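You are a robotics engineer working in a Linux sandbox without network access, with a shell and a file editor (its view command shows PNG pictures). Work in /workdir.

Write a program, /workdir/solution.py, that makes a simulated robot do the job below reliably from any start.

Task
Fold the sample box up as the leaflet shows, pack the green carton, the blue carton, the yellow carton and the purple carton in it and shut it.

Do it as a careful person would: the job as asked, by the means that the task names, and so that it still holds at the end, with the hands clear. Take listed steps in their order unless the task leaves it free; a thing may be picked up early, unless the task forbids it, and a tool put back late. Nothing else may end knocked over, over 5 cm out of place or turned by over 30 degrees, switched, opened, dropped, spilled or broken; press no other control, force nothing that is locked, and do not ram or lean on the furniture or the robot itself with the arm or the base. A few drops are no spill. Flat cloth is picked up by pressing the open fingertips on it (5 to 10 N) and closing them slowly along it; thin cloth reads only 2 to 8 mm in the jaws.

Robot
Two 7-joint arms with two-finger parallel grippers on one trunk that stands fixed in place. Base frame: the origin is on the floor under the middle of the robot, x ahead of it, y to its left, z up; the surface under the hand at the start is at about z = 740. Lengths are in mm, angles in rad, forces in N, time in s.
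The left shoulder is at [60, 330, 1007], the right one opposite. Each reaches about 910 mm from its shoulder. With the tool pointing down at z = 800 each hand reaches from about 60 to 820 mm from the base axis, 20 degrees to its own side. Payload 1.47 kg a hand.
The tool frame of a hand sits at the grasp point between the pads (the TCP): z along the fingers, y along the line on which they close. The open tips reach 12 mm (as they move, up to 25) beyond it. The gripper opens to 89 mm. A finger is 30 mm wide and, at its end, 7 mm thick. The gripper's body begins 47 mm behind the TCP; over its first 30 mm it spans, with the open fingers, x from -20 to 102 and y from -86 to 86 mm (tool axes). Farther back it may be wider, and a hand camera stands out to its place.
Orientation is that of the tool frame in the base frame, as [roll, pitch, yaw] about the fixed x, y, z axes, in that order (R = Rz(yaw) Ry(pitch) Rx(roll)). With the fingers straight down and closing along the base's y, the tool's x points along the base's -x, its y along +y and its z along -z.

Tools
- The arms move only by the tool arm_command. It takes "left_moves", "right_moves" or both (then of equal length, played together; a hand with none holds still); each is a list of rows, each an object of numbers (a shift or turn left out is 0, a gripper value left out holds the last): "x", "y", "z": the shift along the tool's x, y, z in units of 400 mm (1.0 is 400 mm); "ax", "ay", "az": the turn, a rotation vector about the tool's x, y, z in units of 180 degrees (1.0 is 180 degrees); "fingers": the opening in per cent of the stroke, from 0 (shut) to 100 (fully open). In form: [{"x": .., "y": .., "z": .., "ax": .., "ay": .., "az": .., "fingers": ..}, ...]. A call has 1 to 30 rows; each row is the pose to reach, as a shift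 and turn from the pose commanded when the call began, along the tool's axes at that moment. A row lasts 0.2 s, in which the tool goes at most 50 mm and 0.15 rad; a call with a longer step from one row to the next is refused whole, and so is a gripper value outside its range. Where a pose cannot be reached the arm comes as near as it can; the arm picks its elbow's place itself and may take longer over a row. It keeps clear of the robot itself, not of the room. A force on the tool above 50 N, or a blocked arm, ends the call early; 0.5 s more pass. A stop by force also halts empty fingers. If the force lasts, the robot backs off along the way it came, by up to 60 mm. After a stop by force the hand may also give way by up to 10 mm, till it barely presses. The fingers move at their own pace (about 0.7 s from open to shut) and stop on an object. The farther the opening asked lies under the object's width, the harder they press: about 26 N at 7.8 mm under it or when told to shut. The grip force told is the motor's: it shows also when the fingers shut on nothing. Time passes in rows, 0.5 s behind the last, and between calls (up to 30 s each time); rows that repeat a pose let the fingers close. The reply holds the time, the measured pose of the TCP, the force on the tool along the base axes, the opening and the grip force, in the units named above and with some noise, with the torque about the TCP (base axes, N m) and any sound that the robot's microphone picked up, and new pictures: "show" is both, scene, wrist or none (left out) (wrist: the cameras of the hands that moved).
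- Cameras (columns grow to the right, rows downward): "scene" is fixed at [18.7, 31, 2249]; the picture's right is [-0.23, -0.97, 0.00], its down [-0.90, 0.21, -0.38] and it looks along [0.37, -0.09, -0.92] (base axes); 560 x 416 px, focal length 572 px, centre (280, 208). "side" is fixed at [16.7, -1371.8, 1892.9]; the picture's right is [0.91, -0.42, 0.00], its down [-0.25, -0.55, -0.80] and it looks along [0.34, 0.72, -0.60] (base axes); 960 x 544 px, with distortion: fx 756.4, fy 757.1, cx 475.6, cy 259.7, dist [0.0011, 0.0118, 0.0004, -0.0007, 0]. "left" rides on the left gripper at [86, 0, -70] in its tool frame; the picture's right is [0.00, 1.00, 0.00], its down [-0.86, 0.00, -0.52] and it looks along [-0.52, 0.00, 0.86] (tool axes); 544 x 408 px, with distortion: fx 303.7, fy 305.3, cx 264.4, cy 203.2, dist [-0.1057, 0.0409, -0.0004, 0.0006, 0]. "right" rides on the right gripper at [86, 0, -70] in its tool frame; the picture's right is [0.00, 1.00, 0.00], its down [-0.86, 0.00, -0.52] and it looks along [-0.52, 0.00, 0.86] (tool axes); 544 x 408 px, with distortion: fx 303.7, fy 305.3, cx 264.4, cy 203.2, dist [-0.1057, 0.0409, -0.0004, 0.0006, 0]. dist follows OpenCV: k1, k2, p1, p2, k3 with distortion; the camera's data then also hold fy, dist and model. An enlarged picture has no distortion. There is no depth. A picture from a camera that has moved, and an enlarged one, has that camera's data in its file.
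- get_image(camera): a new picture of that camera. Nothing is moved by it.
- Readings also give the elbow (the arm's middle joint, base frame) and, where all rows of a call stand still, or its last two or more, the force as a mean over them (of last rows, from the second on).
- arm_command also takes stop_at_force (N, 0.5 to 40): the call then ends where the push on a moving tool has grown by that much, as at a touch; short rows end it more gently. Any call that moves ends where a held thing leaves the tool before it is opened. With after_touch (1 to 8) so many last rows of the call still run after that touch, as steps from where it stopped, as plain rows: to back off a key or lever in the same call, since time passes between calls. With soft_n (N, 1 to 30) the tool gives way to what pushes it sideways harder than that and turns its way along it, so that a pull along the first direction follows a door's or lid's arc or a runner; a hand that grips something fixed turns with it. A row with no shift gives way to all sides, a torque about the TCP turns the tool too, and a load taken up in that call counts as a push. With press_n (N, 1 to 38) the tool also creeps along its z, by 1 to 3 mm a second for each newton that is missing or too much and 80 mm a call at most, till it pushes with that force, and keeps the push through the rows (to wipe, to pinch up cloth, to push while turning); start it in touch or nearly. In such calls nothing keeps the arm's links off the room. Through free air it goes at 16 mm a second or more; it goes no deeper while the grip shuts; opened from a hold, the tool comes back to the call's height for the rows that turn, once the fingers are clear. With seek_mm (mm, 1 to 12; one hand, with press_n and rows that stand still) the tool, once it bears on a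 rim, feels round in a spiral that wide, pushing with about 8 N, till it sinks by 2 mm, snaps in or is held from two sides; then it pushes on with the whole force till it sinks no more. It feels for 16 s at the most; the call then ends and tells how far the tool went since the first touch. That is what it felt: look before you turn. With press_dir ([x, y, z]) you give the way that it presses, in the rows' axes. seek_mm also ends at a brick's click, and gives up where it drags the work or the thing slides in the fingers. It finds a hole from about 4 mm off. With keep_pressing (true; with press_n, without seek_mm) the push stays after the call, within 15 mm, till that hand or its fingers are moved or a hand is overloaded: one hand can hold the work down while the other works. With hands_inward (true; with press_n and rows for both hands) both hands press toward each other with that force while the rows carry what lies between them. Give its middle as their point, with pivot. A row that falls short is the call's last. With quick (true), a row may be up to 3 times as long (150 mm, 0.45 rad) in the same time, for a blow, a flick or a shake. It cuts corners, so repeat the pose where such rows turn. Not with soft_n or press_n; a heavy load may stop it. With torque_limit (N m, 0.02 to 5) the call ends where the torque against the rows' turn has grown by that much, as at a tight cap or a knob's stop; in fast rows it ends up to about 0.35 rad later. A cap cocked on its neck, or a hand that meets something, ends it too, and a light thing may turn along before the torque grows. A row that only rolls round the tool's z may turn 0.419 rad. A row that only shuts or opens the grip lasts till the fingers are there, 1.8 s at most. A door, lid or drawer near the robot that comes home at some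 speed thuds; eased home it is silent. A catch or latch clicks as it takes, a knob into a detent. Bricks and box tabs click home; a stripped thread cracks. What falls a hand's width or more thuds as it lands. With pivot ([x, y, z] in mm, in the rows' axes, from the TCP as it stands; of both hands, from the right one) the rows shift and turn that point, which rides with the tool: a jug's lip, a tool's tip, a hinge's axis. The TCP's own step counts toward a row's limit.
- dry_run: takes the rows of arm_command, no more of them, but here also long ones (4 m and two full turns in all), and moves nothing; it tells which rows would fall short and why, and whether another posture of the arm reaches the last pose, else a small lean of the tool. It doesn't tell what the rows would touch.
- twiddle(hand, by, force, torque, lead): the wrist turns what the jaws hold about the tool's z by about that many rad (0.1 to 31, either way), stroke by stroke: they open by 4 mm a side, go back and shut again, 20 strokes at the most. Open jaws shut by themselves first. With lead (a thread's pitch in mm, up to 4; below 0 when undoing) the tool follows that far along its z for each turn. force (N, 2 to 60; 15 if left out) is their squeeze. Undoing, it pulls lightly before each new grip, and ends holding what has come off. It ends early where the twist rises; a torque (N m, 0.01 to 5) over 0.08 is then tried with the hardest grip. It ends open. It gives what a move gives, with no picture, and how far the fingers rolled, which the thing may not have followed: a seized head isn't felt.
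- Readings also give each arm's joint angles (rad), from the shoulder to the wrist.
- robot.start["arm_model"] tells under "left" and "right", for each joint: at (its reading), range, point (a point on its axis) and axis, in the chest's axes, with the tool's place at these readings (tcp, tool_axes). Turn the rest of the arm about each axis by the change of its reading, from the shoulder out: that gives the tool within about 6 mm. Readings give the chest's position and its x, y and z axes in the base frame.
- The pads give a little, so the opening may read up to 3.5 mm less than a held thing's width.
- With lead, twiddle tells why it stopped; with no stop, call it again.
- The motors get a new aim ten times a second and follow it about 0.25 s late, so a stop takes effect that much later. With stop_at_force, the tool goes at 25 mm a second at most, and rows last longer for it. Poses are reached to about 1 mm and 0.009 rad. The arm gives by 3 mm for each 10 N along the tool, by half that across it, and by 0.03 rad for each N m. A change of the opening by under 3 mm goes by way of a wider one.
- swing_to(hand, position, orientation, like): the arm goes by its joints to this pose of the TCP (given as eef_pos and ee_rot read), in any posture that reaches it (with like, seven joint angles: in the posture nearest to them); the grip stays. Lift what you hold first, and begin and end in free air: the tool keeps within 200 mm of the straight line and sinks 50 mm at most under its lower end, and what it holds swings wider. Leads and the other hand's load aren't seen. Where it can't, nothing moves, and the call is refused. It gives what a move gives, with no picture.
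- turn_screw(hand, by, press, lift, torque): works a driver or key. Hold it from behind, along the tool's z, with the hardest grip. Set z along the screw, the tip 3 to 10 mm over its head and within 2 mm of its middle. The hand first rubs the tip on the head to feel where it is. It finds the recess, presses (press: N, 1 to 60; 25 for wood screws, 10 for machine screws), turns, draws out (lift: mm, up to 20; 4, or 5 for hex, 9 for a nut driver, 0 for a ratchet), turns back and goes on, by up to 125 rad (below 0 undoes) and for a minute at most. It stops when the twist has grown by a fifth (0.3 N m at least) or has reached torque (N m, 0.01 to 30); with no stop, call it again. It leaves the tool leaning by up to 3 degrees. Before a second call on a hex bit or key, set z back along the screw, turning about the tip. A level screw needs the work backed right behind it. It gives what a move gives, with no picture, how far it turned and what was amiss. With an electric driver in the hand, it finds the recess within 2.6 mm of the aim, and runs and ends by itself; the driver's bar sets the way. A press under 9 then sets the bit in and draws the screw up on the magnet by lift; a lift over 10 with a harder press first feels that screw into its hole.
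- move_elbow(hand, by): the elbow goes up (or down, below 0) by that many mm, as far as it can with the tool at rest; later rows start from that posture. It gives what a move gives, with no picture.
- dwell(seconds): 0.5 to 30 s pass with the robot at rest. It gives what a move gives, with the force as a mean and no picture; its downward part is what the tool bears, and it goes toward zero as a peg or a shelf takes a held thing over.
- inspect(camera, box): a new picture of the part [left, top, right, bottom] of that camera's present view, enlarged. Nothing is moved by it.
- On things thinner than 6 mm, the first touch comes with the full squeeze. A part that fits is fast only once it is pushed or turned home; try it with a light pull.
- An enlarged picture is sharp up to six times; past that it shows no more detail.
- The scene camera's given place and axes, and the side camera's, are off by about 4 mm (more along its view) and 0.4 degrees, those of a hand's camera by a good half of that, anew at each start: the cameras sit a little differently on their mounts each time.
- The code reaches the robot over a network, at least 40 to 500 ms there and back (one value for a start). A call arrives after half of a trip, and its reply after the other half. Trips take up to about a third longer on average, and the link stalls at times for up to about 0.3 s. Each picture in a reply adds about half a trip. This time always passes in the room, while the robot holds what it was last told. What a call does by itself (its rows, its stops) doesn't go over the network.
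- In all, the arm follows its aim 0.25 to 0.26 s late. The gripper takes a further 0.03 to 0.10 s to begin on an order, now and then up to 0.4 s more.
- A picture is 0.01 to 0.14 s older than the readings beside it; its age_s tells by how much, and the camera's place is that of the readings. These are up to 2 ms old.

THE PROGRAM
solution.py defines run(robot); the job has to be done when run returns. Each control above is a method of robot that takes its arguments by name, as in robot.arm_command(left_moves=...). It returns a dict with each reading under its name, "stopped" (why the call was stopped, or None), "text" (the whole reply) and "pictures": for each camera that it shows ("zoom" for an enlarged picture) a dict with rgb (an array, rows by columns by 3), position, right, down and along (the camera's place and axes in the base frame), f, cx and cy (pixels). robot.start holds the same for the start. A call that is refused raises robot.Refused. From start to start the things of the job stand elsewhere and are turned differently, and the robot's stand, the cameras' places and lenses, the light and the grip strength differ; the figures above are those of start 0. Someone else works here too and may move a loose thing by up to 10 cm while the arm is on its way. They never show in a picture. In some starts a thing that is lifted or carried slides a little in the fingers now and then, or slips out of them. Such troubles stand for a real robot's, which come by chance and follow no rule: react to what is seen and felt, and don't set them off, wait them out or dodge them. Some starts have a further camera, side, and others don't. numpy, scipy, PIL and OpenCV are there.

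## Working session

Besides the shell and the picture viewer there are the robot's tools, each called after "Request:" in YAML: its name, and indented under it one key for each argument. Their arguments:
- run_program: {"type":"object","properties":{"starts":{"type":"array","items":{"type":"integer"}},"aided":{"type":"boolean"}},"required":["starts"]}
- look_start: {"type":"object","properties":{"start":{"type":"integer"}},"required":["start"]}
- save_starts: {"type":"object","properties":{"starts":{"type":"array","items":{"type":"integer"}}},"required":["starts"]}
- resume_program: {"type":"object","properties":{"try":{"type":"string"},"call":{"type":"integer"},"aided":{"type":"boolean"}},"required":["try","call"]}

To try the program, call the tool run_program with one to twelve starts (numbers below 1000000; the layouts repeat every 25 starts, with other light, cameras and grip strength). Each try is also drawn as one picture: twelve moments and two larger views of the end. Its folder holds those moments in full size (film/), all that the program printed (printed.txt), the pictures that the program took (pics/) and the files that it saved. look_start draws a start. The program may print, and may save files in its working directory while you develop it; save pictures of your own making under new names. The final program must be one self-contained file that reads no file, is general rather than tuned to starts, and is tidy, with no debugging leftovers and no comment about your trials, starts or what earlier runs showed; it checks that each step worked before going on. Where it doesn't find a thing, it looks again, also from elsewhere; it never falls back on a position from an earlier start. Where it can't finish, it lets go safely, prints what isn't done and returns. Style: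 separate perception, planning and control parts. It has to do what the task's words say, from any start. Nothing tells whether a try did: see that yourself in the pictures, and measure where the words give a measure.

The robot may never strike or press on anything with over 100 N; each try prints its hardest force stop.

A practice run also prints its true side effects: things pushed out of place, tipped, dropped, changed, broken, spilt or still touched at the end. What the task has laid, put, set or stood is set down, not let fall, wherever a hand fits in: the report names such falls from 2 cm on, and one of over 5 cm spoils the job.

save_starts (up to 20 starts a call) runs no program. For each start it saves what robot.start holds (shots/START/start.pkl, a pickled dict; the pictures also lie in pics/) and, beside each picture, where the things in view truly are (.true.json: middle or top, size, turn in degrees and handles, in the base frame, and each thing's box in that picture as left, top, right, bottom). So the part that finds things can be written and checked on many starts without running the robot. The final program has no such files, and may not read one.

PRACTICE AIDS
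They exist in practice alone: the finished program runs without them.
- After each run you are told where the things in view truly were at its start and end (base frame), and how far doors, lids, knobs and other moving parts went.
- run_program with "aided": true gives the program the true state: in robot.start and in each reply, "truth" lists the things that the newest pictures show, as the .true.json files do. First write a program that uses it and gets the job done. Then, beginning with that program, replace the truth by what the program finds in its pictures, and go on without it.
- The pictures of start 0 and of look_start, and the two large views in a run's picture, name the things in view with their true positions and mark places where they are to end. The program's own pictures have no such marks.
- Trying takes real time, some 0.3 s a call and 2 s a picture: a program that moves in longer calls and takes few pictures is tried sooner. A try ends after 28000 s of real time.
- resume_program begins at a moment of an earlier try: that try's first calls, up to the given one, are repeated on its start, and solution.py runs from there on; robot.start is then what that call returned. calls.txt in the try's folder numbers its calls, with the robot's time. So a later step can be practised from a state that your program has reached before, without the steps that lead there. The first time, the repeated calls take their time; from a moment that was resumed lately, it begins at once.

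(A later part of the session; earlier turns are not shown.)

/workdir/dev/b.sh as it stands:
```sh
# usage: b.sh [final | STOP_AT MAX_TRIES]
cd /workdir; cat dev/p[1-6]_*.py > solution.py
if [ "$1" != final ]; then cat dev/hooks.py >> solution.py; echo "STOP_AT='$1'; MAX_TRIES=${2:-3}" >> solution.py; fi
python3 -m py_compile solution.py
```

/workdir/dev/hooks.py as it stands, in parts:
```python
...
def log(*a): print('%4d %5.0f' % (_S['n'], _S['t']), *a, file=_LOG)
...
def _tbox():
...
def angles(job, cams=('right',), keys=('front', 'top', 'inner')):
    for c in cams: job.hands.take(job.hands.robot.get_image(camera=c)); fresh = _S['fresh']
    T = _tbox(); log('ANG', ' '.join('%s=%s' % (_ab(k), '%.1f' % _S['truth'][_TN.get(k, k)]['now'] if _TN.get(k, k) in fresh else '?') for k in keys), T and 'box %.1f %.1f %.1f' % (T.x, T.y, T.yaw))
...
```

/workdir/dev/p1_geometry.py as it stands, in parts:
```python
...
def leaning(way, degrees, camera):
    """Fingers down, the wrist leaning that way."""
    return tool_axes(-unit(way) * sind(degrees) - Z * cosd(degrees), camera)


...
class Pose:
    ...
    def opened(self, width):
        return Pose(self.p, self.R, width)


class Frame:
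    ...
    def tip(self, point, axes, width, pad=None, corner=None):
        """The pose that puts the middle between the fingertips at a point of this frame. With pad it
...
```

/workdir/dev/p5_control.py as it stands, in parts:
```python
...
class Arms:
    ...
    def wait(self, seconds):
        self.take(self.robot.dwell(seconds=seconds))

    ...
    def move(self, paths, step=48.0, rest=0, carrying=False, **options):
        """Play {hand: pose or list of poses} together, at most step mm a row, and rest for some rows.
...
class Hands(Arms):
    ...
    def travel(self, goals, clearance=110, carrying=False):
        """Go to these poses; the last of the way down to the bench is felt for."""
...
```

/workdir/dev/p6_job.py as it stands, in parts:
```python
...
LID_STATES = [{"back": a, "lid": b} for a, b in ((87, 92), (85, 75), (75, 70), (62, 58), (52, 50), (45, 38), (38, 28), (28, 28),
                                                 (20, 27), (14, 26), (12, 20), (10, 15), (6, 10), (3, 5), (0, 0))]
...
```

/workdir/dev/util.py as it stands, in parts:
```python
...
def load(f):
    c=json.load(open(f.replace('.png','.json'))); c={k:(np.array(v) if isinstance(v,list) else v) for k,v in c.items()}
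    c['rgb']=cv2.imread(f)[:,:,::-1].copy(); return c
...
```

View /tmp/m.png

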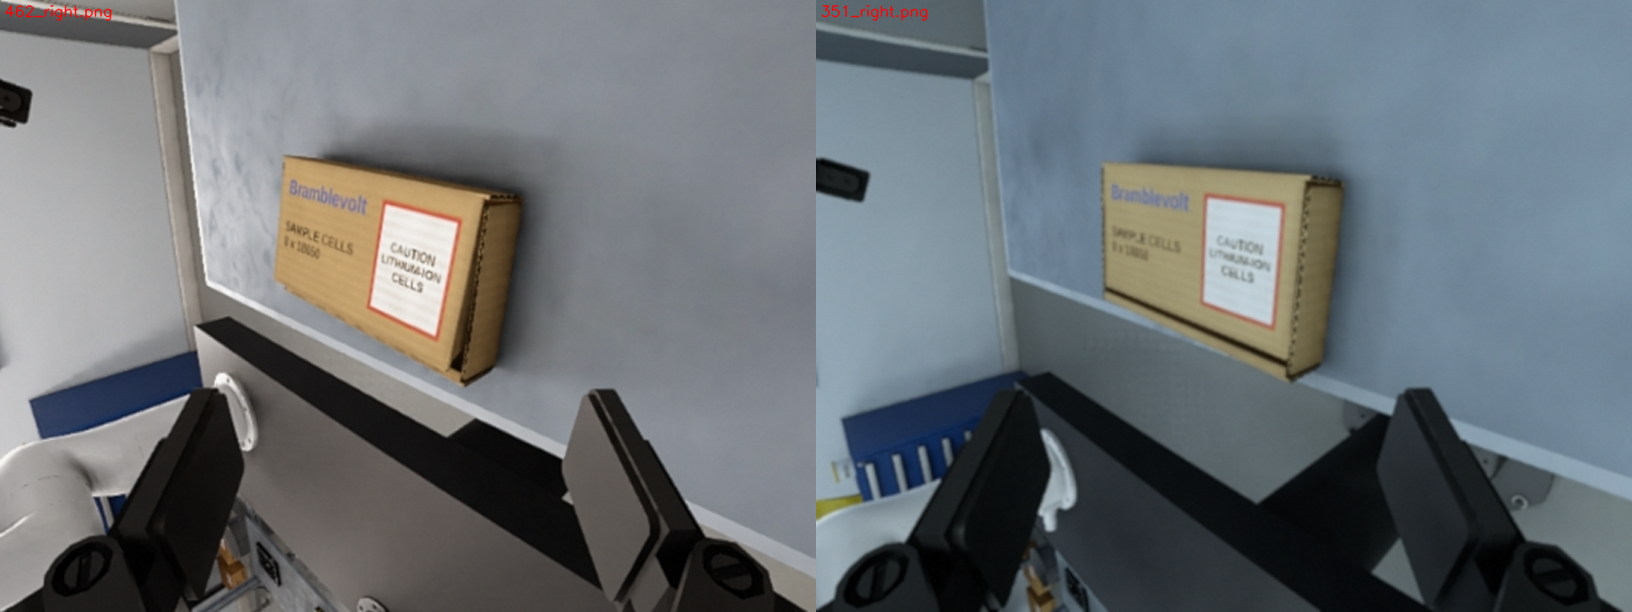

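```bash
cd /workdir; cat dev/rx.py; cat dev/x_roll.py | head -40; cat dev/lib.py; sed -n 1,400p dev/p3_see.py
```

```text
# rx.py run call code.py : solution.py = parts + hooks + state of that run at that call + experiment(job)
import sys,pickle,re,glob,os,base64,zlib,numpy as np
run,call,code=sys.argv[1],int(sys.argv[2]),open(sys.argv[3]).read()
os.system("sh /workdir/dev/b.sh '' 3")
rec=pickle.load(open(f'/workdir/runs/{run}/rec.pkl','rb'))
mounts={r[2]:r[3].tolist() for r in rec if r[0]=='view' and r[1]<=call+30}
st=[r[2] for r in rec if r[0]=='state' and r[1]<=call]
start=pickle.load(open('/workdir/shots/%d/start.pkl'%(int(run.split('start')[1])%25),'rb'))
am={k:(start[k] if isinstance(start[k],dict) else np.array(start[k]).tolist()) for k in ('arm_model','chest position','chest axes')}
s=open('/workdir/solution.py').read()+f'''
_AM={am!r}; _MOUNTS={mounts!r}; _STATE={(st[-1] if st else None)!r}
{code}
def run(robot):
    p=_Proxy(robot); p.start={{**_AM,**robot.start}}; _S['n']={call}
    job=Job(p); _S['job']=job; job.mounts={{h:vec(*m) for h,m in _MOUNTS.items()}}
    if _STATE: _restore(job,_STATE)
    try: experiment(job,job.hands)
    except Exception: log(traceback.format_exc()); print(traceback.format_exc()[-600:])
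    finally: pickle.dump(_REC, open('rec.pkl', 'wb'))
'''
open('/workdir/solution.py','w').write(s); compile(s,'s','exec')

KEYS=('front','top','inner','left side','right side','left front ear','right front ear')
_roll0=Folder.roll_front
def _roll(self, box, curled):
    A=lambda: angles(_S['job'],('left',),KEYS)
    def pad(y, z, width=50, lean=28):
        return box.tip((50, y, z), leaning(-Y, lean, -X), width, Y)
    if not curled and not _S.get('faked'):
        _S['faked']=1
        way = ((-100, 62), (-75, 66), (-56, 66), (-40, 60), (-29, 50), (-24, 38, 46, 22), (-24, 29, 44, 10), (-26, 20, 44, -2))
        self.travel({"right": pad(*way[0])})
        self.move({"right": [pad(*p) for p in way[1:] + ((-30, 11, 42, -15), (-35, 5, 38, -15))]}, step=5, rest=2); A()
        self.move({"right": pad(-40, 9, 25, -15)}, step=5, rest=12); A()
        self.move({"right": self.aim["right"].opened(self.width("right") + 12)})
        self.move({"right": [pad(-45, z, 44, 0) for z in (10, 70)]}, step=15); A()
        return False
    way = ((-78, 54, 36), (-50, 53, 36), (-30, 50, 36), (-30, 39, 34, 20), (-30, 29, 33, 8), (-31, 20, 33, -2), (-33, 12, 35, -15), (-35, 5, 38, -15))
    log('CURLED',curled)
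    self.travel({"right": pad(*way[0])})
    for p in way[1:]:
        self.move({"right": pad(*p)}, step=5, rest=1); A()
    for y, z in ((-55, 14), (-55, 17), (-55, 20), (-56, 23), (-60, 19), (-66, 16)):
        self.move({"right": pad(y, z, 0, -15)}, step=5, rest=2); A()
        if self.width("right") < 15: break
    clicks, met = self.clicks, 8 < self.width("right") < 15
    for z in range(9, -8, -4) if met else ():
        self.move({"right": pad(-56, z, 0, 0)}, step=4, rest=2); A()
        if self.clicks > clicks or self.force("right")[2] > 36 or self.fingertip("right")[2] < TABLE_Z + 4.5:
            break
    self.move({"right": self.aim["right"].opened(self.width("right") + 12)})
    self.move({"right": [pad(-45, z, 22 if met else 44, 0) for z in (10, 70)]}, step=15); A()
    return met
Folder.roll_front=_roll
import sys,json,glob,time,pickle
for f in sorted(glob.glob('/workdir/dev/p[1-6]_*.py')): exec(compile(open(f).read(),f,'exec'))
sys.path.insert(0,'/workdir/dev'); from util import load
np.set_printoptions(precision=1,suppress=True,linewidth=200)
def run_views(run):
    rec=pickle.load(open(f'/workdir/runs/{run}/rec.pkl','rb')); V={}; T={}
    fs=[f for f in sorted(glob.glob(f'/workdir/runs/{run}/pics/*.png')) if '/000_' not in f and ('left' in f[-10:] or 'right' in f[-10:])]
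    calls=[int(l.split()[0]) for l in open(f'/workdir/runs/{run}/calls.txt') if l.strip().endswith('get_image')]
    for r in rec:
        if r[0]=='view':
            _,n,cam,mount,hidden,truth=r; V[n]=(fs[calls.index(n)],cam,mount,hidden); T[n]=truth
    return rec,V,T
def mk(v): return View(v[1],load(v[0]),v[2],[h.astype(float) for h in v[3]])

# =============================================================================
# Perception
# =============================================================================
# Colours are log(R/G) and log(B/G), taken against the bench mat in the same picture.

CARD_TINT = vec(0.19, -0.32)
CARTON_TINTS = {"green": vec(-0.25, -0.6), "blue": vec(-0.31, 0.29),
                "yellow": vec(0.13, -0.65), "purple": vec(0.33, 0.4)}


def ramp(values, low, high):
    return np.clip((values - low) / (high - low), 0, 1).astype(np.float32)


def grid(xs, ys, z=TABLE_Z):
    x, y = np.meshgrid(xs, ys, indexing="ij")
    return np.stack([x, y, np.full(x.shape, z)], -1)


def sample(image, uv):
    uv = uv.astype(np.float32)
    return cv2.remap(image, uv[..., 0], uv[..., 1], cv2.INTER_LINEAR)


class View:
    """One undistorted picture, the place of its camera, and what its pixels look like.
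    The solids in hidden are parts of the robot; what they cover is left out."""

    MARGIN = 24

    def __init__(self, camera, picture, mount, hidden):
        self.camera, self.mount = camera, mount
        self.position = vec(picture["position"])
        self.axes = np.column_stack([picture[k] for k in ("right", "down", "along")])
        self.focal = vec(picture["f"], picture.get("fy", picture["f"]))
        self.centre = vec(picture["cx"], picture["cy"]) + self.MARGIN
        self.shape = tuple(n + 2 * self.MARGIN for n in picture["rgb"].shape[:2])
        logs = np.log(self._undistorted(picture) + 12)
        colour = np.dstack([logs[..., 0] - logs[..., 1], logs[..., 2] - logs[..., 1], logs.max(2)])
        colour -= self._mat_colour(colour)
        self.tint, self.light = colour[..., :2], colour[..., 2]
        ahead = [s for s in hidden if ((s - self.position) @ self.axes[:, 2]).min() > 10]
        free = 1 - cv2.dilate(self.silhouette(ahead), np.ones((11, 11), np.uint8))
        self.clear = ramp(self.light, -1.3, -1.0) * free
        self.warmth = (self.tint @ CARD_TINT / (CARD_TINT @ CARD_TINT)).astype(np.float32) * self.clear
        aside = self.tint @ unit((CARD_TINT[1], -CARD_TINT[0]))
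        plain = ramp(np.abs(aside), 0.2, 0.12) * self.clear
        self.card = ramp(self.warmth, 0.45, 0.7) * plain
        self.mat = ramp(np.abs(self.warmth), 0.32, 0.2) * plain * ramp(self.light, 0.35, 0.25)
        unlike = np.maximum(np.linalg.norm(self.tint, axis=2) - 0.06, self.light - 0.1)
        self.thing = 4 * ramp(unlike, 0, 1) * ramp(self.light, -2.0, -1.6) * free

    def _undistorted(self, picture):
        lenses = [np.array([[self.focal[0], 0, c[0]], [0, self.focal[1], c[1]], [0, 0, 1]])
                  for c in (self.centre - self.MARGIN, self.centre)]
        maps = cv2.initUndistortRectifyMap(lenses[0], vec(picture.get("dist", np.zeros(5))), None, lenses[1],
                                           self.shape[::-1], cv2.CV_32FC1)
        return cv2.remap(picture["rgb"].astype(np.float32), *maps, cv2.INTER_LINEAR)

    def _mat_colour(self, colour):
        """The commonest cool colour on the bench in front of the robot."""
        seen = sample(colour, self.pixels(grid(np.arange(400, 700, 6), np.arange(-360, 340, 6)))).reshape(-1, 3)
        for pixels in (seen, colour[::4, ::4].reshape(-1, 3)):
            cool = pixels[(pixels[:, 2] > 4.3) & (pixels[:, 1] - pixels[:, 0] > -0.05)]
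            if len(cool) > 100:
                return np.median(cool, axis=0)
        return np.zeros(3, np.float32)

    def coloured(self, name):
        """How much each pixel looks like the print on this carton."""
        tint = CARTON_TINTS[name]
        along, aside = (self.tint @ v / (tint @ tint) for v in (tint, vec(tint[1], -tint[0])))
        slack = 0.16 if name == "yellow" else 0.35
        return ramp(along, 0.55, 0.75) * ramp(np.abs(aside) / np.maximum(along, 0.1), slack + 0.1, slack) * self.clear

    def pixels(self, points, mount=None):
        """Where points of the base frame show. A mount is the camera's error: a shift and a turn."""
        mount = self.mount if mount is None else mount
        local = ((points - self.position) @ self.axes - mount[:3]) @ Rotation.from_rotvec(mount[3:]).as_matrix()
        return self.centre + self.focal * local[..., :2] / np.maximum(local[..., 2:], 1.0)

    def silhouette(self, solids):
        mask = np.zeros(self.shape, np.uint8)
        for solid in solids:
            hull = cv2.convexHull(np.clip(self.pixels(solid), -2000, 2000).astype(np.float32))
            cv2.fillConvexPoly(mask, np.round(hull * 16).astype(np.int32), 1, shift=4)
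        return mask


class Contour:
    """Points on the silhouette of some solids, each matched to an edge against the mat."""

    def __init__(self, view, solids, shown, inside, reach):
        self.view, mask, first, found = view, view.silhouette(solids), 0, []
        for solid, used in zip(solids, shown):
            uv = view.pixels(solid)
            hull = cv2.convexHull(uv.astype(np.float32), returnPoints=False).ravel() if used else []
            for i, j in zip(hull, np.roll(hull, -1)):
                way = uv[j] - uv[i]
                count = min(int(np.linalg.norm(way) / 4), 150)
                for t in (np.arange(count) + 0.5) / count if count else ():
                    found.append((first + i, first + j, t, *unit((way[1], -way[0]))))
            first += len(solid)
        found = np.array(found + [(0, 0, 0, 0, 0)])
        self.ends, self.share, self.normal = found[:, :2].astype(int), found[:, 2:3], found[:, 3:]
        self.edge = view.pixels(self.points(np.vstack(solids)))
        outside = self.edge[:, None] + self.normal[:, None] * vec(2.5, 5)[:, None]
        self._keep(~sample(mask, outside).any(1) & (sample(view.clear, outside) > 0.5).all(1))
        self.expected = len(self.edge)
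        if self.expected:
            self._match(inside, reach)

    def _keep(self, kept):
        self.ends, self.share, self.normal, self.edge = (a[kept] for a in
                                                         (self.ends, self.share, self.normal, self.edge))

    def _match(self, inside, reach):
        offsets = np.arange(-reach - 4, reach + 4.1, 0.5)
        line = self.edge[:, None] + self.normal[:, None] * offsets[:, None]
        profile, mat = sample(inside, line), sample(self.view.mat, line)
        level, mat = cv2.blur(profile, (3, 1)), cv2.blur(mat, (3, 1))
        steps = (np.minimum(level[:, :-12], 1) - level[:, 12:]) * (mat[:, 12:] > 0.6)
        sharpness = profile[:, 4:-8] - profile[:, 8:-4]
        best = np.argmax((steps > 0.55) * (sharpness + 1 - np.abs(offsets[6:-6]) / (2 * reach + 8)), axis=1)
        rows = np.arange(len(best))
        high, low = level[rows, best], level[rows, best + 12]
        window = profile[rows[:, None], best[:, None] + np.arange(2, 11)]
        filled = np.clip((window - low[:, None]) / np.maximum(high - low, 0.1)[:, None], -0.1, 1.1)
        self.edge = self.edge + self.normal * (offsets[best + 2] - 0.25 + 0.5 * filled.sum(1))[:, None]
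        self._keep(steps[rows, best] > 0.55)

    def points(self, corners):
        return corners[self.ends[:, 0]] * (1 - self.share) + corners[self.ends[:, 1]] * self.share

    def misses(self, corners, mount=None):
        """How far, in pixels, each point lies outside its edge."""
        return ((self.view.pixels(self.points(corners), mount) - self.edge) * self.normal).sum(1)


class OutlineFit:
    """Fits shape(values), a list of solids, to the pictures; spreads say how far from 0 each value
    is likely to be. mounts(values, view) may also vary the cameras. support counts the contour
    points that agree in the end, share is their part of all that should show."""

    def __init__(self, views, insides, shape, spreads, shown=None, reaches=(14, 6, 3), mounts=None):
        self.shape, self.spreads, self.mounts = shape, spreads, mounts
        self.values = np.zeros(len(spreads))
        for reach in reaches:
            solids = shape(self.values)
            for view in views if mounts else ():
                view.mount = mounts(self.values, view)
            self.contours = [Contour(view, solids, shown or [True] * len(solids), inside, reach)
                             for view, inside in zip(views, insides)]
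            result = least_squares(self._cost, self.values, x_scale=spreads, max_nfev=12,
                                   args=(max(0.6, reach / 4),))
            self.values = result.x
        self.doubt = np.sqrt(np.diag(np.linalg.inv(result.jac.T @ result.jac)))
        self.support = int((np.abs(self._misses(self.values)) < 1.5).sum())
        self.share = self.support / max(1, sum(c.expected for c in self.contours))

    def _misses(self, values):
        corners = np.vstack(self.shape(values))
        return np.concatenate([c.misses(corners, self.mounts and self.mounts(values, c.view))
                               for c in self.contours])

    def _cost(self, values, scale):
        m = self._misses(values)
        return np.r_[np.sign(m) * scale * np.sqrt(np.log1p((m / scale) ** 2)), values / self.spreads]


class Plan:
    """A map of a part of the bench, seen from above."""

    def __init__(self, low, high, cell, z=TABLE_Z):
        self.xs, self.ys = (np.arange(a, b, cell) for a, b in zip(low, high))
        self.cell, self.points = cell, grid(self.xs, self.ys, z)

    def gather(self, views, images):
        """What the images show at each cell, as a mean over the views that see it."""
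        places = [view.pixels(self.points) for view in views]
        clear = np.array([sample(view.clear, uv) for view, uv in zip(views, places)]) > 0.9
        total = (np.array([sample(image, uv) for image, uv in zip(images, places)]) * clear).sum(0)
        return (total / np.maximum(clear.sum(0), 1)).astype(np.float32)

    def cells(self, points):
        """Column and row of the cell under each point."""
        return (np.asarray(points)[..., 1::-1] - (self.ys[0], self.xs[0])) / self.cell

    def footprint(self, solids):
        mask = np.zeros(self.points.shape[:2], np.uint8)
        for solid in solids:
            cv2.fillConvexPoly(mask, cv2.convexHull(np.round(16 * self.cells(solid)).astype(np.int32)), 1, shift=4)
        return mask

    def grown(self, mask, margin):
        size = 2 * round(margin / self.cell) + 1
        return cv2.dilate(mask, cv2.getStructuringElement(cv2.MORPH_ELLIPSE, (size, size)))

    def search(self, evidence, solids_at, yaws):
        """The frame at which the footprint of solids_at(frame) covers most evidence, and its mean."""
        half = math.ceil(np.linalg.norm(np.vstack(solids_at(Frame(0, 0, 0)))[:, :2], axis=1).max() / self.cell)
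        around = Plan([-half * self.cell] * 2, [(half + 0.5) * self.cell] * 2, self.cell)
        padded = cv2.copyMakeBorder(evidence, half, half, half, half, cv2.BORDER_CONSTANT)
        best = (-np.inf, None)
        for yaw in yaws:
            stamp = around.footprint(solids_at(Frame(0, 0, yaw))).astype(np.float32)
            _, score, _, (j, i) = cv2.minMaxLoc(cv2.matchTemplate(padded, stamp / stamp.sum(), cv2.TM_CCORR))
            if score > best[0]:
                best = score, Frame(self.xs[i], self.ys[j], yaw)
        return best[::-1]


class Bench:
    """The mat, bounded by its light border; where it is bare, and where the leaflet stands."""

    def __init__(self, views):
        self.plan = plan = Plan((160, -700), (1000, 700), 2.0)
        looks = np.dstack([plan.gather(views, [getattr(view, k) for view in views]) for k in ("light", "warmth")])
        self.front = self._front_edge(plan.xs, *np.median(looks[:, np.abs(plan.ys) < 320], axis=1).T)
        across = np.median(looks[(plan.xs > self.front + 30) & (plan.xs < self.front + 380)], axis=0)
        self.left, self.right = (s * self._side_edge(s * plan.ys[::s], *across[::s].T) for s in (1, -1))
        self.mat = cv2.blur(plan.gather(views, [view.mat for view in views]), (3, 3)) > 0.4
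        self.account_for([])

    def account_for(self, solids):
        """What isn't mat or one of these loose things is taken to stand there for good."""
        x, y = self.plan.points[..., 0], self.plan.points[..., 1]
        inset = np.minimum.reduce([x - self.front, y - self.right, self.left - y])
        taken = (inset > 16) & ~self.mat & (self.plan.grown(self.plan.footprint(solids), 14) == 0)
        taken = cv2.morphologyEx(taken.astype(np.uint8), cv2.MORPH_CLOSE, np.ones((3, 3), np.uint8))
        self.bare = (inset > 6) & (cv2.morphologyEx(taken, cv2.MORPH_OPEN, np.ones((4, 4), np.uint8)) == 0)
        self.tall = cv2.morphologyEx(taken, cv2.MORPH_OPEN, np.ones((25, 55), np.uint8))
        self.back = x[(self.tall > 0) & (np.abs(y) < 200) & (x > self.front + 250)].min(initial=x.max())

    @staticmethod
    def _front_edge(xs, light, warmth):
        """The near side of the light line that has the mat behind it."""
        ridge = np.convolve(light, np.ones(3) / 3, "same") - np.maximum(np.roll(light, 6), np.roll(light, -6))
        ridge[(xs > 520) | (np.abs(np.roll(warmth, -7)) > 0.13) | (light == 0)] = 0
        if ridge.max() < 0.04:
            raise Setback("the front edge of the bench was not found")
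        near = (np.abs(xs - xs[ridge.argmax()]) < 7) * np.maximum(ridge, 0)
        return float(xs @ near / near.sum()) - 6

    @staticmethod
    def _side_edge(ys, light, warmth):
        """The outermost step from the mat to slightly warmer ground; ys grow outward."""
        warmth = np.convolve(warmth, np.ones(5) / 5, "same")
        inside, outside = np.abs(np.roll(warmth, 6)), np.roll(warmth, -6)
        step = np.minimum(outside - inside, 0.25)
        step[(ys < 250) | (ys > 620) | (inside > 0.13) | (outside > 0.55) | (np.roll(light, 8) == 0)] = 0
        if step.max() < 0.08:
            raise Setback("a side of the bench was not found")
        found = ys[step > 0.6 * step.max()]
        return float(found[found > found[-1] - 30].mean()) + 2

    def is_tall(self, points):
        return bool(sample(self.tall, self.plan.cells(points)[None]).any())


class BoxSighting:
    """The box's frame and folds as fitted to some pictures. loose gives the folds that may differ,
    and by about how much; parts names the panels to go by."""

    def __init__(self, views, frame, folds, loose, parts=PANELS):
        def state(v):
            return frame.moved(*v[:3]), {**folds, **{n: folds.get(n, 0) + d for n, d in zip(loose, v[3:])}}

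        self.fit = OutlineFit(views, [view.warmth for view in views], lambda v: list(box_solids(*state(v)).values()),
                              vec(15, 15, 5, *loose.values()), [n in parts for n in PANELS])
        self.frame, self.folds = state(self.fit.values)
        solids = [s for n, s in box_solids(self.frame, self.folds).items() if n in parts]
        masks = [view.silhouette(solids) > 0 for view in views]
        card, mat = (sum(getattr(view, k)[mask].sum() for view, mask in zip(views, masks)) for k in ("card", "mat"))
        self.stray = mat / (card + mat + 1)
        self.sure = self.fit.support > 30 and self.fit.share > 0.45 and self.fit.doubt[:2].max() < 1.5


def box_shows(view, frame, folds, cartons):
    """Whether card, and next to no mat, shows where the box should be. A rough test that works close up."""
    mask = view.silhouette(box_solids(frame, folds).values()) > view.silhouette(cartons)
    return view.mat[mask].sum() < 0.12 * view.card[mask].sum()


def search_box(views, folds, yaws):
    plan = Plan((200, -520), (880, 520), 4.0)
    evidence = plan.gather(views, [view.card - view.mat for view in views])
    frame, score = plan.search(evidence, lambda f: list(box_solids(f, folds).values()), yaws)
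    return frame if score > 0.4 else None


def likeliest_folds(views, frame, options):
    """Of several states of the box, the one whose silhouette covers most card and least mat.
    Of states that the pictures can't tell apart, the earliest is taken."""
    solids = [box_solids(frame, folds).values() for folds in options]
    scores = np.array([sum((view.card - view.mat)[view.silhouette(s) > 0].sum() for view in views) for s in solids])
    return options[int(np.argmax(scores > scores.max() - 25))]


def calibrate_cameras(views, frame):
    """Each hand camera's mounting error, from pictures of the flat blank taken from several sides."""
    fit = OutlineFit(views, [view.warmth for view in views], lambda v: list(box_solids(frame.moved(*v[:3]), {}).values()),
                     vec(10, 10, 3, *[2, 2, 3, 0.005, 0.005, 0.005] * 2), reaches=(10, 4, 3),
                     mounts=lambda v, view: v[3:9] if view.camera == "left" else v[9:])
    return {"left": fit.values[3:9], "right": fit.values[9:]} if fit.share > 0.6 else None


def fit_carton(views, frame):
    """The frame of a carton that lies near this one, or None if its outline isn't there."""
    fit = OutlineFit(views, [view.thing for view in views], lambda v: [carton_solid(frame.moved(*v))],
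                     vec(5, 5, 8), reaches=(10, 4, 2))
    return frame.moved(*fit.values) if fit.share > 0.5 and fit.doubt[:2].max() < 1.5 else None


def find_carton(views, name, bench):
    """The frame of a carton, its Y along the long side, or None."""
    plan = Plan((bench.front - 20, bench.right - 70), (bench.front + 540, bench.left + 20), 3.0, TABLE_Z + 14)
    colours = [view.coloured(name) for view in views]
    _, amount, _, (j, i) = cv2.minMaxLoc(cv2.GaussianBlur(plan.gather(views, colours), (0, 0), 7))
    if amount < 0.04:
        return None
    near = vec(plan.xs[i], plan.ys[j])
    plan = Plan(near - 75, near + 75, 1.5, TABLE_Z + 12)
    evidence = [np.maximum(own, np.minimum(view.thing, 1) * (1 - view.card)) - view.mat - 0.5 * view.card * (1 - own)
                - 2 * sum(view.coloured(other) for other in CARTON_TINTS if other != name)
                for view, own in zip(views, colours)]
    frame, score = plan.search(plan.gather(views, evidence), lambda f: [carton_solid(f)], range(0, 180, 4))
    return (score > 0.1 and fit_carton(views, frame)) or (frame if score > 0.4 else None)


def carton_shows(view, name, frame):
    """Whether little card, mat or other print shows where this carton's top should be."""
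    mask = view.silhouette([carton_solid(frame)[4:]]) > 0
    foreign = view.card * (1 - view.coloured(name)) + view.mat \
        + 2 * sum(view.coloured(other) for other in CARTON_TINTS if other != name)
    return foreign[mask].sum() < 0.55 * view.clear[mask].sum()
```

```bash
cd /workdir; cat dev/p4_plan.py; tail -5 runs/057_start27/calls.txt
```

```text
# =============================================================================
# Planning
# =============================================================================

SHOULDERS = {hand: vec(60, -330 * s, 1007) for hand, s in SIGN.items()}
CAMERA = vec(86, 0, -70)
WRIST = 247.0
ROBOT_PLATE_X = 165.0
BLANK_RADIUS = 222.0
CARRY_HEIGHT = 45.0
SLOTS = {"green": (-47, 27), "blue": (-47, -19), "yellow": (47, 27), "purple": (47, -19)}
FLAT_EDGES = [((-141.6, 30), (141.6, 30)), ((0, -133.7), (0, 229.2)), ((-141.6, -35), (141.6, -35)),
              ((-129, 158), (129, 158)), ((-59, -136.7), (-59, 229.2)), ((59, -136.7), (59, 229.2))]
WALL_EDGES = [((-108, 10), (108, 10))]


def wrist_offset(hand, pose):
    return pose.p - WRIST * pose.R[:, 2] - SHOULDERS[hand]


def heading(hand, pose):
    """How far the camera is turned from pointing away from the shoulder; the wrist ends near 175."""
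    return wrap(azimuth(pose.R[:, 0]) - azimuth(wrist_offset(hand, pose)))


def reaches(hand, pose):
    return np.linalg.norm(wrist_offset(hand, pose)) < 703 and abs(heading(hand, pose)) < 150


def gaze(target, distance, tilt, roll=0.0, turn=0.0, width=STROKE):
    """A pose that looks at a point, the fingers tilted forward, rolled to the left and turned."""
    axes = rot_z(turn) @ rot(X, roll) @ leaning(-X, tilt, X)
    return Pose(vec(target) - axes @ (distance * vec(-sind(22), 0, cosd(22)) + CAMERA), axes, width)


def rest_pose(hand):
    return Pose((490, -330 * SIGN[hand], TABLE_Z + 200), leaning(X, 20, X), STROKE)


def work_frame(bench):
    """Where the box is folded: lid away from the robot, the front edge just over the bench's."""
    return Frame(bench.front + np.interp(bench.front, (250, 400), (121, 85)), -20, -90)


def centred(middle, yaw):
    return Frame(*(middle[:2] - (rot_z(yaw) @ MIDDLE)[:2]), yaw)


def frames_between(stops):
    frames = [stops[0]]
    for a, b in zip(stops, stops[1:]):
        start, end, turn = a.to_base(MIDDLE), b.to_base(MIDDLE), wrap(b.yaw - a.yaw)
        count = math.ceil(max(np.linalg.norm(end - start) / 20, abs(turn) / 5, 1))
        frames += [centred(start + (end - start) * k / count, a.yaw + turn * k / count) for k in range(1, count + 1)]
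    return frames


class Drag:
    """One slide of the box, squeezed between a pad of each hand at two opposite edges."""

    SLANT = 55

    def __init__(self, frame, goal, pivot, edges):
        ends = sorted((vec(*end, 0) for end in edges), key=lambda end: frame.to_base(end)[1])
        way = unit(ends[1] - ends[0])
        self.grips = {"right": (ends[0], -way), "left": (ends[1], way)}
        self.camera = np.cross(way, Z)
        self.slant = wrap(azimuth(frame.R @ way) - 90)
        turn = wrap(goal.yaw - frame.yaw)
        part = np.clip(turn, min(0, -self.SLANT - self.slant), max(0, self.SLANT - self.slant))
        self.left_to_turn = abs(turn - part)
        stops = [centred(pivot, frame.yaw), centred(pivot, frame.yaw + part)] if abs(turn) > 12 else []
        self.frames = frames_between([frame, *stops] + [goal] * (not self.left_to_turn))

    def pose(self, hand, frame, gap, height):
        end, out = self.grips[hand]
        return frame.tip(end + out * gap + Z * height, leaning(out, 6, self.camera), 40, out)

    def feasible(self):
        return abs(self.slant) < self.SLANT + 5 and all(
            reaches(hand, self.pose(hand, frame, 12, 0)) for hand in HANDS for frame in self.frames)

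    def swept(self, folds):
        solids = [solid for frame in self.frames for solid in box_solids(frame, folds).values()]
        for frame, gap in [(frame, 0) for frame in self.frames] + [(self.frames[0], 12), (self.frames[-1], 12)]:
            solids += [frame.to_base(end + out * (gap + 6) + cuboid((-16, -16, 0), (16, 16, 0)))
                       for end, out in self.grips.values()]
        return solids


class Tow:
    """The slide of the box to the goal once its front wall is locked: one hand pinches that wall's top."""

    def __init__(self, frame, goal):
        self.frames = frames_between([frame, goal])
        self.hand = "left" if wrap(frame.yaw - goal.yaw) > 0 else "right"

    def pose(self, frame, width, height=0):
        return frame.tip((0, -55.5, 26.5 + height), leaning(X, 0, -SIGN[self.hand] * X), width)

    def swept(self, folds):
        return [solid for frame in self.frames for solid in box_solids(frame, folds).values()]


def plan_drags(frame, goal, bench, edges):
    """The slides that bring the box to the goal; it is turned where it clears plate and leaflet."""
    pivot = vec(min(max(bench.front + 150, ROBOT_PLATE_X + BLANK_RADIUS), bench.back - BLANK_RADIUS), goal.y)
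    drags = []
    while not drags or drags[-1].left_to_turn:
        options = [drag for drag in (Drag(frame, goal, pivot, e) for e in edges) if drag.feasible()]
        if not options or len(drags) > 4:
            raise Trouble("the box lies where the hands can't slide it")
        drags.append(min(options, key=lambda drag: round(drag.left_to_turn, 3)))
        frame = drags[-1].frames[-1]
    return drags


def working_zone(bench, goal, swept):
    """The part of the bench that the box and the fingers pass over."""
    room = [goal.to_base(cuboid((-203, -115, 0), (203, 115, 0))), goal.to_base(cuboid((-165, -160, 0), (165, 250, 0)))]
    return bench.plan.grown(bench.plan.footprint(swept + room), 8)


class Grip:
    """A way to hold a carton from above: by its ends or its sides, the wrist leaning to gain reach.
    The fingers come down open by gap more than the carton needs."""

    def __init__(self, hand, turn, lean=0, gap=18):
        camera = rot_z(turn) @ X
        self.hand, self.axes, self.gap = hand, leaning(camera, lean, camera), gap
        self.span = CARTON[1] if turn % 180 == 0 else CARTON[0]

    def pose(self, carton, height, gap):
        return carton.tip((0, 0, 7 + height), self.axes, self.span).opened(self.span + gap)

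    def fits(self, carton, obstacles, bench):
        pose, half = self.pose(carton, 0, 0), (self.span + self.gap) / 2
        tips = [pose.p + pose.R @ (x, s * y, 12) for x in (-15, 0, 15) for y in np.linspace(self.span / 2 + 4, half + 11, 4)
                for s in (-1, 1)]
        hulls = [cv2.convexHull(solid[:, :2].astype(np.float32)) for solid in obstacles]
        body = [pose.p + pose.R @ (x, y, 0) for x, y in ((55, -20), (55, 20), (-15, -50), (-15, 50), (20, -50), (20, 50))]
        return (reaches(self.hand, self.pose(carton, 60, 0)) and not bench.is_tall(body + tips)
                and all(cv2.pointPolygonTest(hull, (p[0], p[1]), True) < -3 for hull in hulls for p in tips))


def carton_grips(carton, obstacles, bench, turns=(0, 180, 90, 270)):
    """The grips that fit a carton as it lies, best first."""
    hands = HANDS if carton.y > -20 else HANDS[::-1]
    grips = [Grip(hand, turn, lean, gap) for gap in (18, 8) for hand in hands for lean in (0, -6, 6, -12, 12)
             for turn in turns]
    return [grip for grip in grips if grip.fits(carton, obstacles, bench)]


def slot_frame(box, name, grip=None):
    """Where a carton goes in the box, turned so that the hand's camera faces the lid."""
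    frame = Frame(*box.to_base((*SLOTS[name], 0))[:2], box.yaw + 90)
    return frame.moved(0, 0, 180) if grip and grip.axes[0, 0] < 0 else frame


def plan_parking(carton, others, obstacles, bench, zone):
    """A grip and the nearest free place outside the zone from which the carton can be packed."""
    plan = bench.plan
    free = (bench.bare & (zone == 0) & (plan.grown(plan.footprint(others), 32) == 0)).astype(np.uint8)
    places = []
    for yaw, room in ((0, (56, 86)), (90, (86, 56))):
        fitting = cv2.erode(free, np.ones([int(n / plan.cell) for n in room], np.uint8), borderValue=0)
        places += [Frame(x, y, yaw) for x, y, _ in plan.points[::5, ::5][fitting[::5, ::5] > 0]]
    places.sort(key=lambda place: math.hypot(place.x - carton.x, place.y - carton.y))
    grips = carton_grips(carton, others + obstacles, bench)
    for place in places if grips else ():
        for grip, frame in itertools.product(grips, (place, place.moved(0, 0, 180))):
            if grip.fits(frame, others + obstacles, bench) and any(
                    Grip(hand, turn).fits(place, others, bench) for hand in HANDS for turn in (0, 180)):
                return grip, frame
    raise Trouble("there is no way to put a carton aside")


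def way_round(box, grip, start, goal):
    """The frames by which a carton gets from start to goal without meeting the raised lid."""
    def cost(way):
        total = 0
        for a, b in zip([start, *way], way):
            x, y, _ = box.from_base(np.linspace(a.origin, b.origin, 40)).T
            total += 1 + np.linalg.norm(b.origin - a.origin) * (1 + 50 * np.mean((np.abs(x) < 185) & (y > 70) & (y < 262)))
        return total

    corners = []
    for place in itertools.product((-200, 200), (30, 275), (0,)):
        frames = [Frame(*box.to_base(place)[:2], yaw) for yaw in (start.yaw, goal.yaw)]
        corners += [frame for frame in frames if reaches(grip.hand, grip.pose(frame, CARRY_HEIGHT, 0))][:1]
    return min(([*via, goal] for n in range(4) for via in itertools.permutations(corners, n)), key=cost)


def lid_point(along, under, opening):
    """Y and Z of a point that far from the lid's hinge and under it, the lid open by that angle."""
    return vec(59 - along * cosd(opening) - under * sind(opening), 36.6 + along * sind(opening) - under * cosd(opening))


def lid_edge(folds):
    """Y and Z of the lid's free edge."""
    return Frame(0, 0, 0).from_base(box_solids(Frame(0, 0, 0), folds)["lid"][1])[1:]
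407 1064.5 s arm_command
408 1065.0 s get_image
409 1068.6 s arm_command
410 1069.7 s arm_command
411 1072.7 s swing_to
```

```bash
cd /workdir; cat > /tmp/x1.py <<'E'
def experiment(job,h):
    K=('back','lid','flap','left wing','right wing','left side','right side')
    A=lambda: angles(job,('right','scene'),K)
    A()
    job.box=_tbox() or job.box; box=job.box
    job.folds.update(LID_STATES[0])
    def tips(z,y=-35): return box.tip((0,y,z),leaning(X,0,X),0)
    look=h.aim['right']
    for F,T in ((8,0.5),(15,0.5),(15,10),(25,10),(25,30)):
        h.travel({'right':tips(62)},90)
        h.move({'right':tips(20)},step=4,stop_at_force=F)
        h.wait(T); angles(job,('left','scene'),K)
        h.move({'right':tips(62)},step=4)
        h.travel({'right':look.opened(88)},90); A(); h.wait(20); A()
E
python3 dev/rx.py 057_start27 408 /tmp/x1.py
```

```text
(no output)
```

Request:
resume_program:
  try: "057_start27"
  call: 408
  aided: true

```text
start 27: the program ran to its end; ended at 1294 s after 62 calls; force stops 0; side effects: none; picture: runs/058_start27/film.png
truly, at the start (base frame, mm): sample box middle [499.0, 14.0, 742.0], turned -168.0 degrees; green carton middle [355.0, 225.0, 750.0], turned -40.0 degrees; sample box inside top [500.0, 12.0, 743.0], turned -168.0 degrees; blue carton middle [450.0, 253.0, 750.0], turned -64.0 degrees; yellow carton middle [604.0, -256.0, 750.0], turned -156.0 degrees; purple carton middle [437.0, -400.0, 750.0], turned -165.0 degrees; sample box right lid wing middle [418.0, -157.0, 742.0], turned to 0.0 degrees (shut 90.0, open 0.0); sample box inner wall middle [475.0, 130.0, 742.0], turned to 0.0 degrees (shut 90.0, open 0.0); sample box wall top middle [479.0, 110.0, 742.0], turned to 0.0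 degrees (shut 90.0, open 0.0); sample box front wall middle [483.0, 89.0, 742.0], turned to -0.0 degrees (shut 90.0, open 0.0); sample box right back ear middle [394.0, -86.0, 742.0], turned to 0.0 degrees (shut 90.0, open 0.0); sample box lid flap middle [544.0, -197.0, 742.0], turned to -0.0 degrees (shut 90.0, open 0.0); sample box right front ear middle [362.0, 64.0, 742.0], turned to -0.0 degrees (shut 90.0, open 0.0); sample box lid middle [530.0, -131.0, 742.0], turned to 0.0 degrees (shut 90.0, open 0.0); sample box back wall middle [515.0, -61.0, 742.0], turned to -0.0 degrees (shut 90.0, open 0.0); sample box right side middle [378.0, -12.0, 742.0], turned to -0.0 degrees (shut 90.0, open 0.0)
truly, at the end (base frame, mm): sample box middle [374.0, -11.0, 741.0], turned -89.0 degrees; green carton middle [399.0, 25.0, 753.0], turned -5.0 degrees; sample box inside top [375.0, -10.0, 743.0], turned -89.0 degrees; blue carton middle [353.0, 33.0, 753.0], turned 175.0 degrees; yellow carton middle [393.0, -67.0, 753.0], turned 176.0 degrees; purple carton middle [348.0, -66.0, 753.0], turned 176.0 degrees; sample box right side middle [377.0, -135.0, 742.0], turned to 0.2 degrees (shut 90.0, open 0.0); sample box right back ear middle [453.0, -132.0, 742.0], turned to 0.2 degrees (shut 90.0, open 0.0); sample box right front ear middle [300.0, -136.0, 742.0], turned to 0.1 degrees (shut 90.0, open 0.0); sample box right lid wing middle [527.0, -121.0, 742.0], turned to 0.0 degrees (shut 90.0, open 0.0); sample box back wall middle [450.0, -9.0, 742.0], turned to 0.1 degrees (shut 90.0, open 0.0); sample box front wall middle [297.0, -12.0, 742.0], turned to 0.5 degrees (shut 90.0, open 0.0); sample box wall top middle [276.0, -13.0, 742.0], turned to 0.0 degrees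 (shut 90.0, open 0.0); sample box inner wall middle [256.0, -13.0, 742.0], turned to -0.0 degrees (shut 90.0, open 0.0); sample box left back ear middle [447.0, 95.0, 759.0], turned to 4.5 degrees (shut 90.0, open 0.0); sample box left lid wing middle [521.0, 108.0, 742.0], turned to 0.1 degrees (shut 90.0, open 0.0)
truly, parts that move: sample box right lid wing turns from 90 (shut) to 0 (open) degrees: 0 at the start, 0 to 0 on the way, 0 at the end; sample box inner wall turns from 90 (shut) to 0 (open) degrees: 0 at the start, 0 to 0 on the way, -0 at the end; sample box wall top turns from 90 (shut) to 0 (open) degrees: 0 at the start, 0 to 0 on the way, 0 at the end; sample box front wall turns from 90 (shut) to 0 (open) degrees: -0 at the start, -0.1 to 0.5 on the way, 0.5 at the end; sample box right back ear turns from 90 (shut) to 0 (open) degrees: 0 at the start, 0 to 1.4 on the way, 0.2 at the end; sample box lid flap turns from 90 (shut) to 0 (open) degrees: -0 at the start, -0.3 to -0 on the way, -0.2 at the end; sample box right front ear turns from 90 (shut) to 0 (open) degrees: -0 at the start, -0 to 0.1 on the way, 0.1 at the end; sample box lid turns from 90 (shut) to 0 (open) degrees: 0 at the start, -0.1 to 0.5 on the way, 0.1 at the end
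```

```bash
cd /workdir; cat > dev/ends.py <<'E'
import sys,glob,pickle,re
for r in sorted(sum([glob.glob('/workdir/runs/%s*'%a) for a in sys.argv[1:]],[])):
    try: rec=pickle.load(open(r+'/rec.pkl','rb'))
    except Exception: continue
    V=[x for x in rec if x[0]=='view']
    if not V: continue
    T=V[-1][5]; log=open(r+'/log.txt').read()
    if 'STEP shut' not in log: continue
    ab=lambda k:''.join(w[0] for w in k.split())
    P={}
    n0=int(re.findall(r' *(\d+) +\d+ STEP shut',log)[0])
    for v in V:
        if v[1]<=n0: P.update(v[5])
    see=re.findall(r'SEE.*',log)[-1]
    print(r.split('/')[-1],' '.join('%s=%.0f'%(ab(k),t['now']) for k,t in sorted(T.items()) if 'now' in t),'| before',' '.join('%s=%.0f'%(ab(k),P[k]['now']) for k in ('lid flap','left lid wing','right lid wing','left side','right side','back wall','lid','inner wall','front wall') if k in P),'|',re.findall(r'bw=\S+ lid=\S+',see))
E
python3 dev/ends.py 055 056 057
```

```text
056_start13 bw=86 fw=89 iw=86 l=93 lf=86 rbe=92 rfe=89 rlw=101 rs=92 wt=93 | before lf=45 llw=100 rlw=101 ls=90 rs=92 bw=10 l=14 iw=86 fw=89 | ['bw=86/86 lid=93/93']
056_start14 bw=86 fw=89 iw=86 l=93 lf=86 rbe=90 rfe=89 rlw=102 rs=91 wt=93 | before lf=45 llw=102 rlw=102 ls=90 rs=91 bw=11 l=14 iw=86 fw=89 | ['bw=87/86 lid=92/93']
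056_start15 bw=86 fw=89 iw=91 l=94 lf=85 rbe=91 rfe=89 rlw=102 rs=90 wt=87 | before lf=45 llw=101 rlw=102 ls=90 rs=90 bw=14 l=0 iw=91 fw=89 | ['bw=87/86 lid=91/94']
056_start23 bw=86 fw=89 iw=89 l=93 lf=86 rbe=91 rfe=89 rlw=100 rs=91 wt=90 | before lf=47 llw=100 rlw=100 ls=91 rs=91 bw=11 l=13 iw=89 fw=89 | ['bw=86/86 lid=93/93']
056_start3 bw=86 fw=89 iw=87 l=94 lf=85 rbe=90 rfe=89 rlw=100 rs=90 wt=92 | before lf=46 llw=102 rlw=100 ls=90 rs=90 bw=11 l=15 iw=87 fw=89 | ['bw=84/86 lid=95/94']
056_start30 bw=86 fw=89 iw=95 l=95 lf=84 rbe=91 rfe=89 rlw=97 rs=90 wt=84 | before lf=46 llw=98 rlw=97 ls=91 rs=90 bw=11 l=14 iw=95 fw=89 | ['bw=86/86 lid=93/95']
056_start34 bw=86 fw=89 iw=86 l=94 lf=85 rbe=90 rfe=89 rlw=99 rs=91 wt=93 | before lf=46 llw=100 rlw=99 ls=91 rs=91 bw=11 l=16 iw=86 fw=89 | ['bw=87/86 lid=93/94']
056_start43 bw=86 fw=89 iw=90 l=92 lf=87 rbe=91 rfe=89 rlw=102 rs=90 wt=89 | before lf=46 llw=101 rlw=102 ls=90 rs=90 bw=11 l=16 iw=90 fw=89 | ['bw=85/86 lid=93/92']
056_start49 bw=86 fw=89 iw=92 l=94 lf=85 rbe=92 rfe=89 rlw=99 rs=90 wt=87 | before lf=45 llw=100 rlw=99 ls=90 rs=90 bw=10 l=14 iw=92 fw=89 | ['bw=87/86 lid=90/94']
057_start17 bw=86 fw=89 iw=90 l=94 lf=85 rbe=91 rfe=89 rlw=101 rs=91 wt=88 | before lf=45 llw=98 rlw=101 ls=90 rs=91 bw=10 l=13 iw=90 fw=89 | ['bw=87/86 lid=93/94']
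057_start22 bw=86 fw=89 iw=90 l=94 lf=85 rbe=91 rfe=89 rlw=100 rs=91 wt=89 | before lf=45 llw=102 rlw=100 ls=90 rs=91 bw=11 l=14 iw=90 fw=89 | ['bw=85/86 lid=94/94']
057_start25 bw=86 fw=89 iw=91 l=95 lf=84 rbe=90 rfe=89 rlw=100 rs=90 wt=88 | before lf=47 llw=98 rlw=100 ls=90 rs=90 bw=11 l=14 iw=91 fw=89 | ['bw=86/86 lid=93/95']
057_start26 bw=86 fw=89 iw=90 l=94 lf=85 rbe=92 rfe=89 rlw=102 rs=92 wt=88 | before lf=44 llw=97 rlw=102 ls=90 rs=92 bw=10 l=15 iw=90 fw=89 | ['bw=87/86 lid=92/94']
057_start27 bw=86 fw=89 iw=86 l=87 lf=88 rbe=91 rfe=89 rlw=98 rs=92 wt=92 | before lf=48 llw=102 rlw=98 ls=90 rs=91 bw=10 l=15 iw=86 fw=89 | ['bw=86/86 lid=89/87']
057_start29 bw=86 fw=89 iw=92 l=94 lf=85 rbe=92 rfe=89 rlw=102 rs=90 wt=86 | before lf=46 llw=101 rlw=102 ls=91 rs=90 bw=11 l=14 iw=92 fw=89 | ['bw=87/86 lid=93/94']
057_start31 bw=86 fw=89 iw=90 l=94 lf=85 rbe=92 rfe=89 rlw=97 rs=90 wt=89 | before lf=46 llw=100 rlw=97 ls=90 rs=90 bw=10 l=15 iw=90 fw=89 | ['bw=85/86 lid=94/94']
057_start32 bw=86 fw=89 iw=93 l=91 lf=87 rbe=92 rfe=89 rlw=101 rs=90 wt=86 | before lf=46 llw=99 rlw=101 ls=90 rs=90 bw=10 l=14 iw=93 fw=89 | ['bw=87/86 lid=90/91']
057_start33 bw=86 fw=89 iw=89 l=93 lf=86 rbe=92 rfe=89 rlw=100 rs=90 wt=90 | before lf=48 llw=100 rlw=100 ls=90 rs=90 bw=10 l=15 iw=89 fw=89 | ['bw=85/86 lid=94/93']
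057_start35 bw=86 fw=89 iw=88 l=94 lf=85 rbe=94 rfe=89 rlw=102 rs=92 wt=90 | before lf=47 llw=98 rlw=102 ls=91 rs=92 bw=14 l=-0 iw=88 fw=89 | ['bw=85/86 lid=94/94']
057_start36 bw=86 fw=89 iw=90 l=94 lf=85 rbe=91 rfe=89 rlw=100 rs=91 wt=88 | before lf=46 llw=98 rlw=100 ls=90 rs=91 bw=14 l=-0 iw=90 fw=89 | ['bw=85/86 lid=94/94']
057_start44 bw=86 fw=89 iw=94 l=94 lf=85 rbe=93 rfe=89 rlw=100 rs=90 wt=85 | before lf=47 llw=102 rlw=100 ls=91 rs=90 bw=15 l=0 iw=94 fw=89 | ['bw=86/86 lid=94/94']
```

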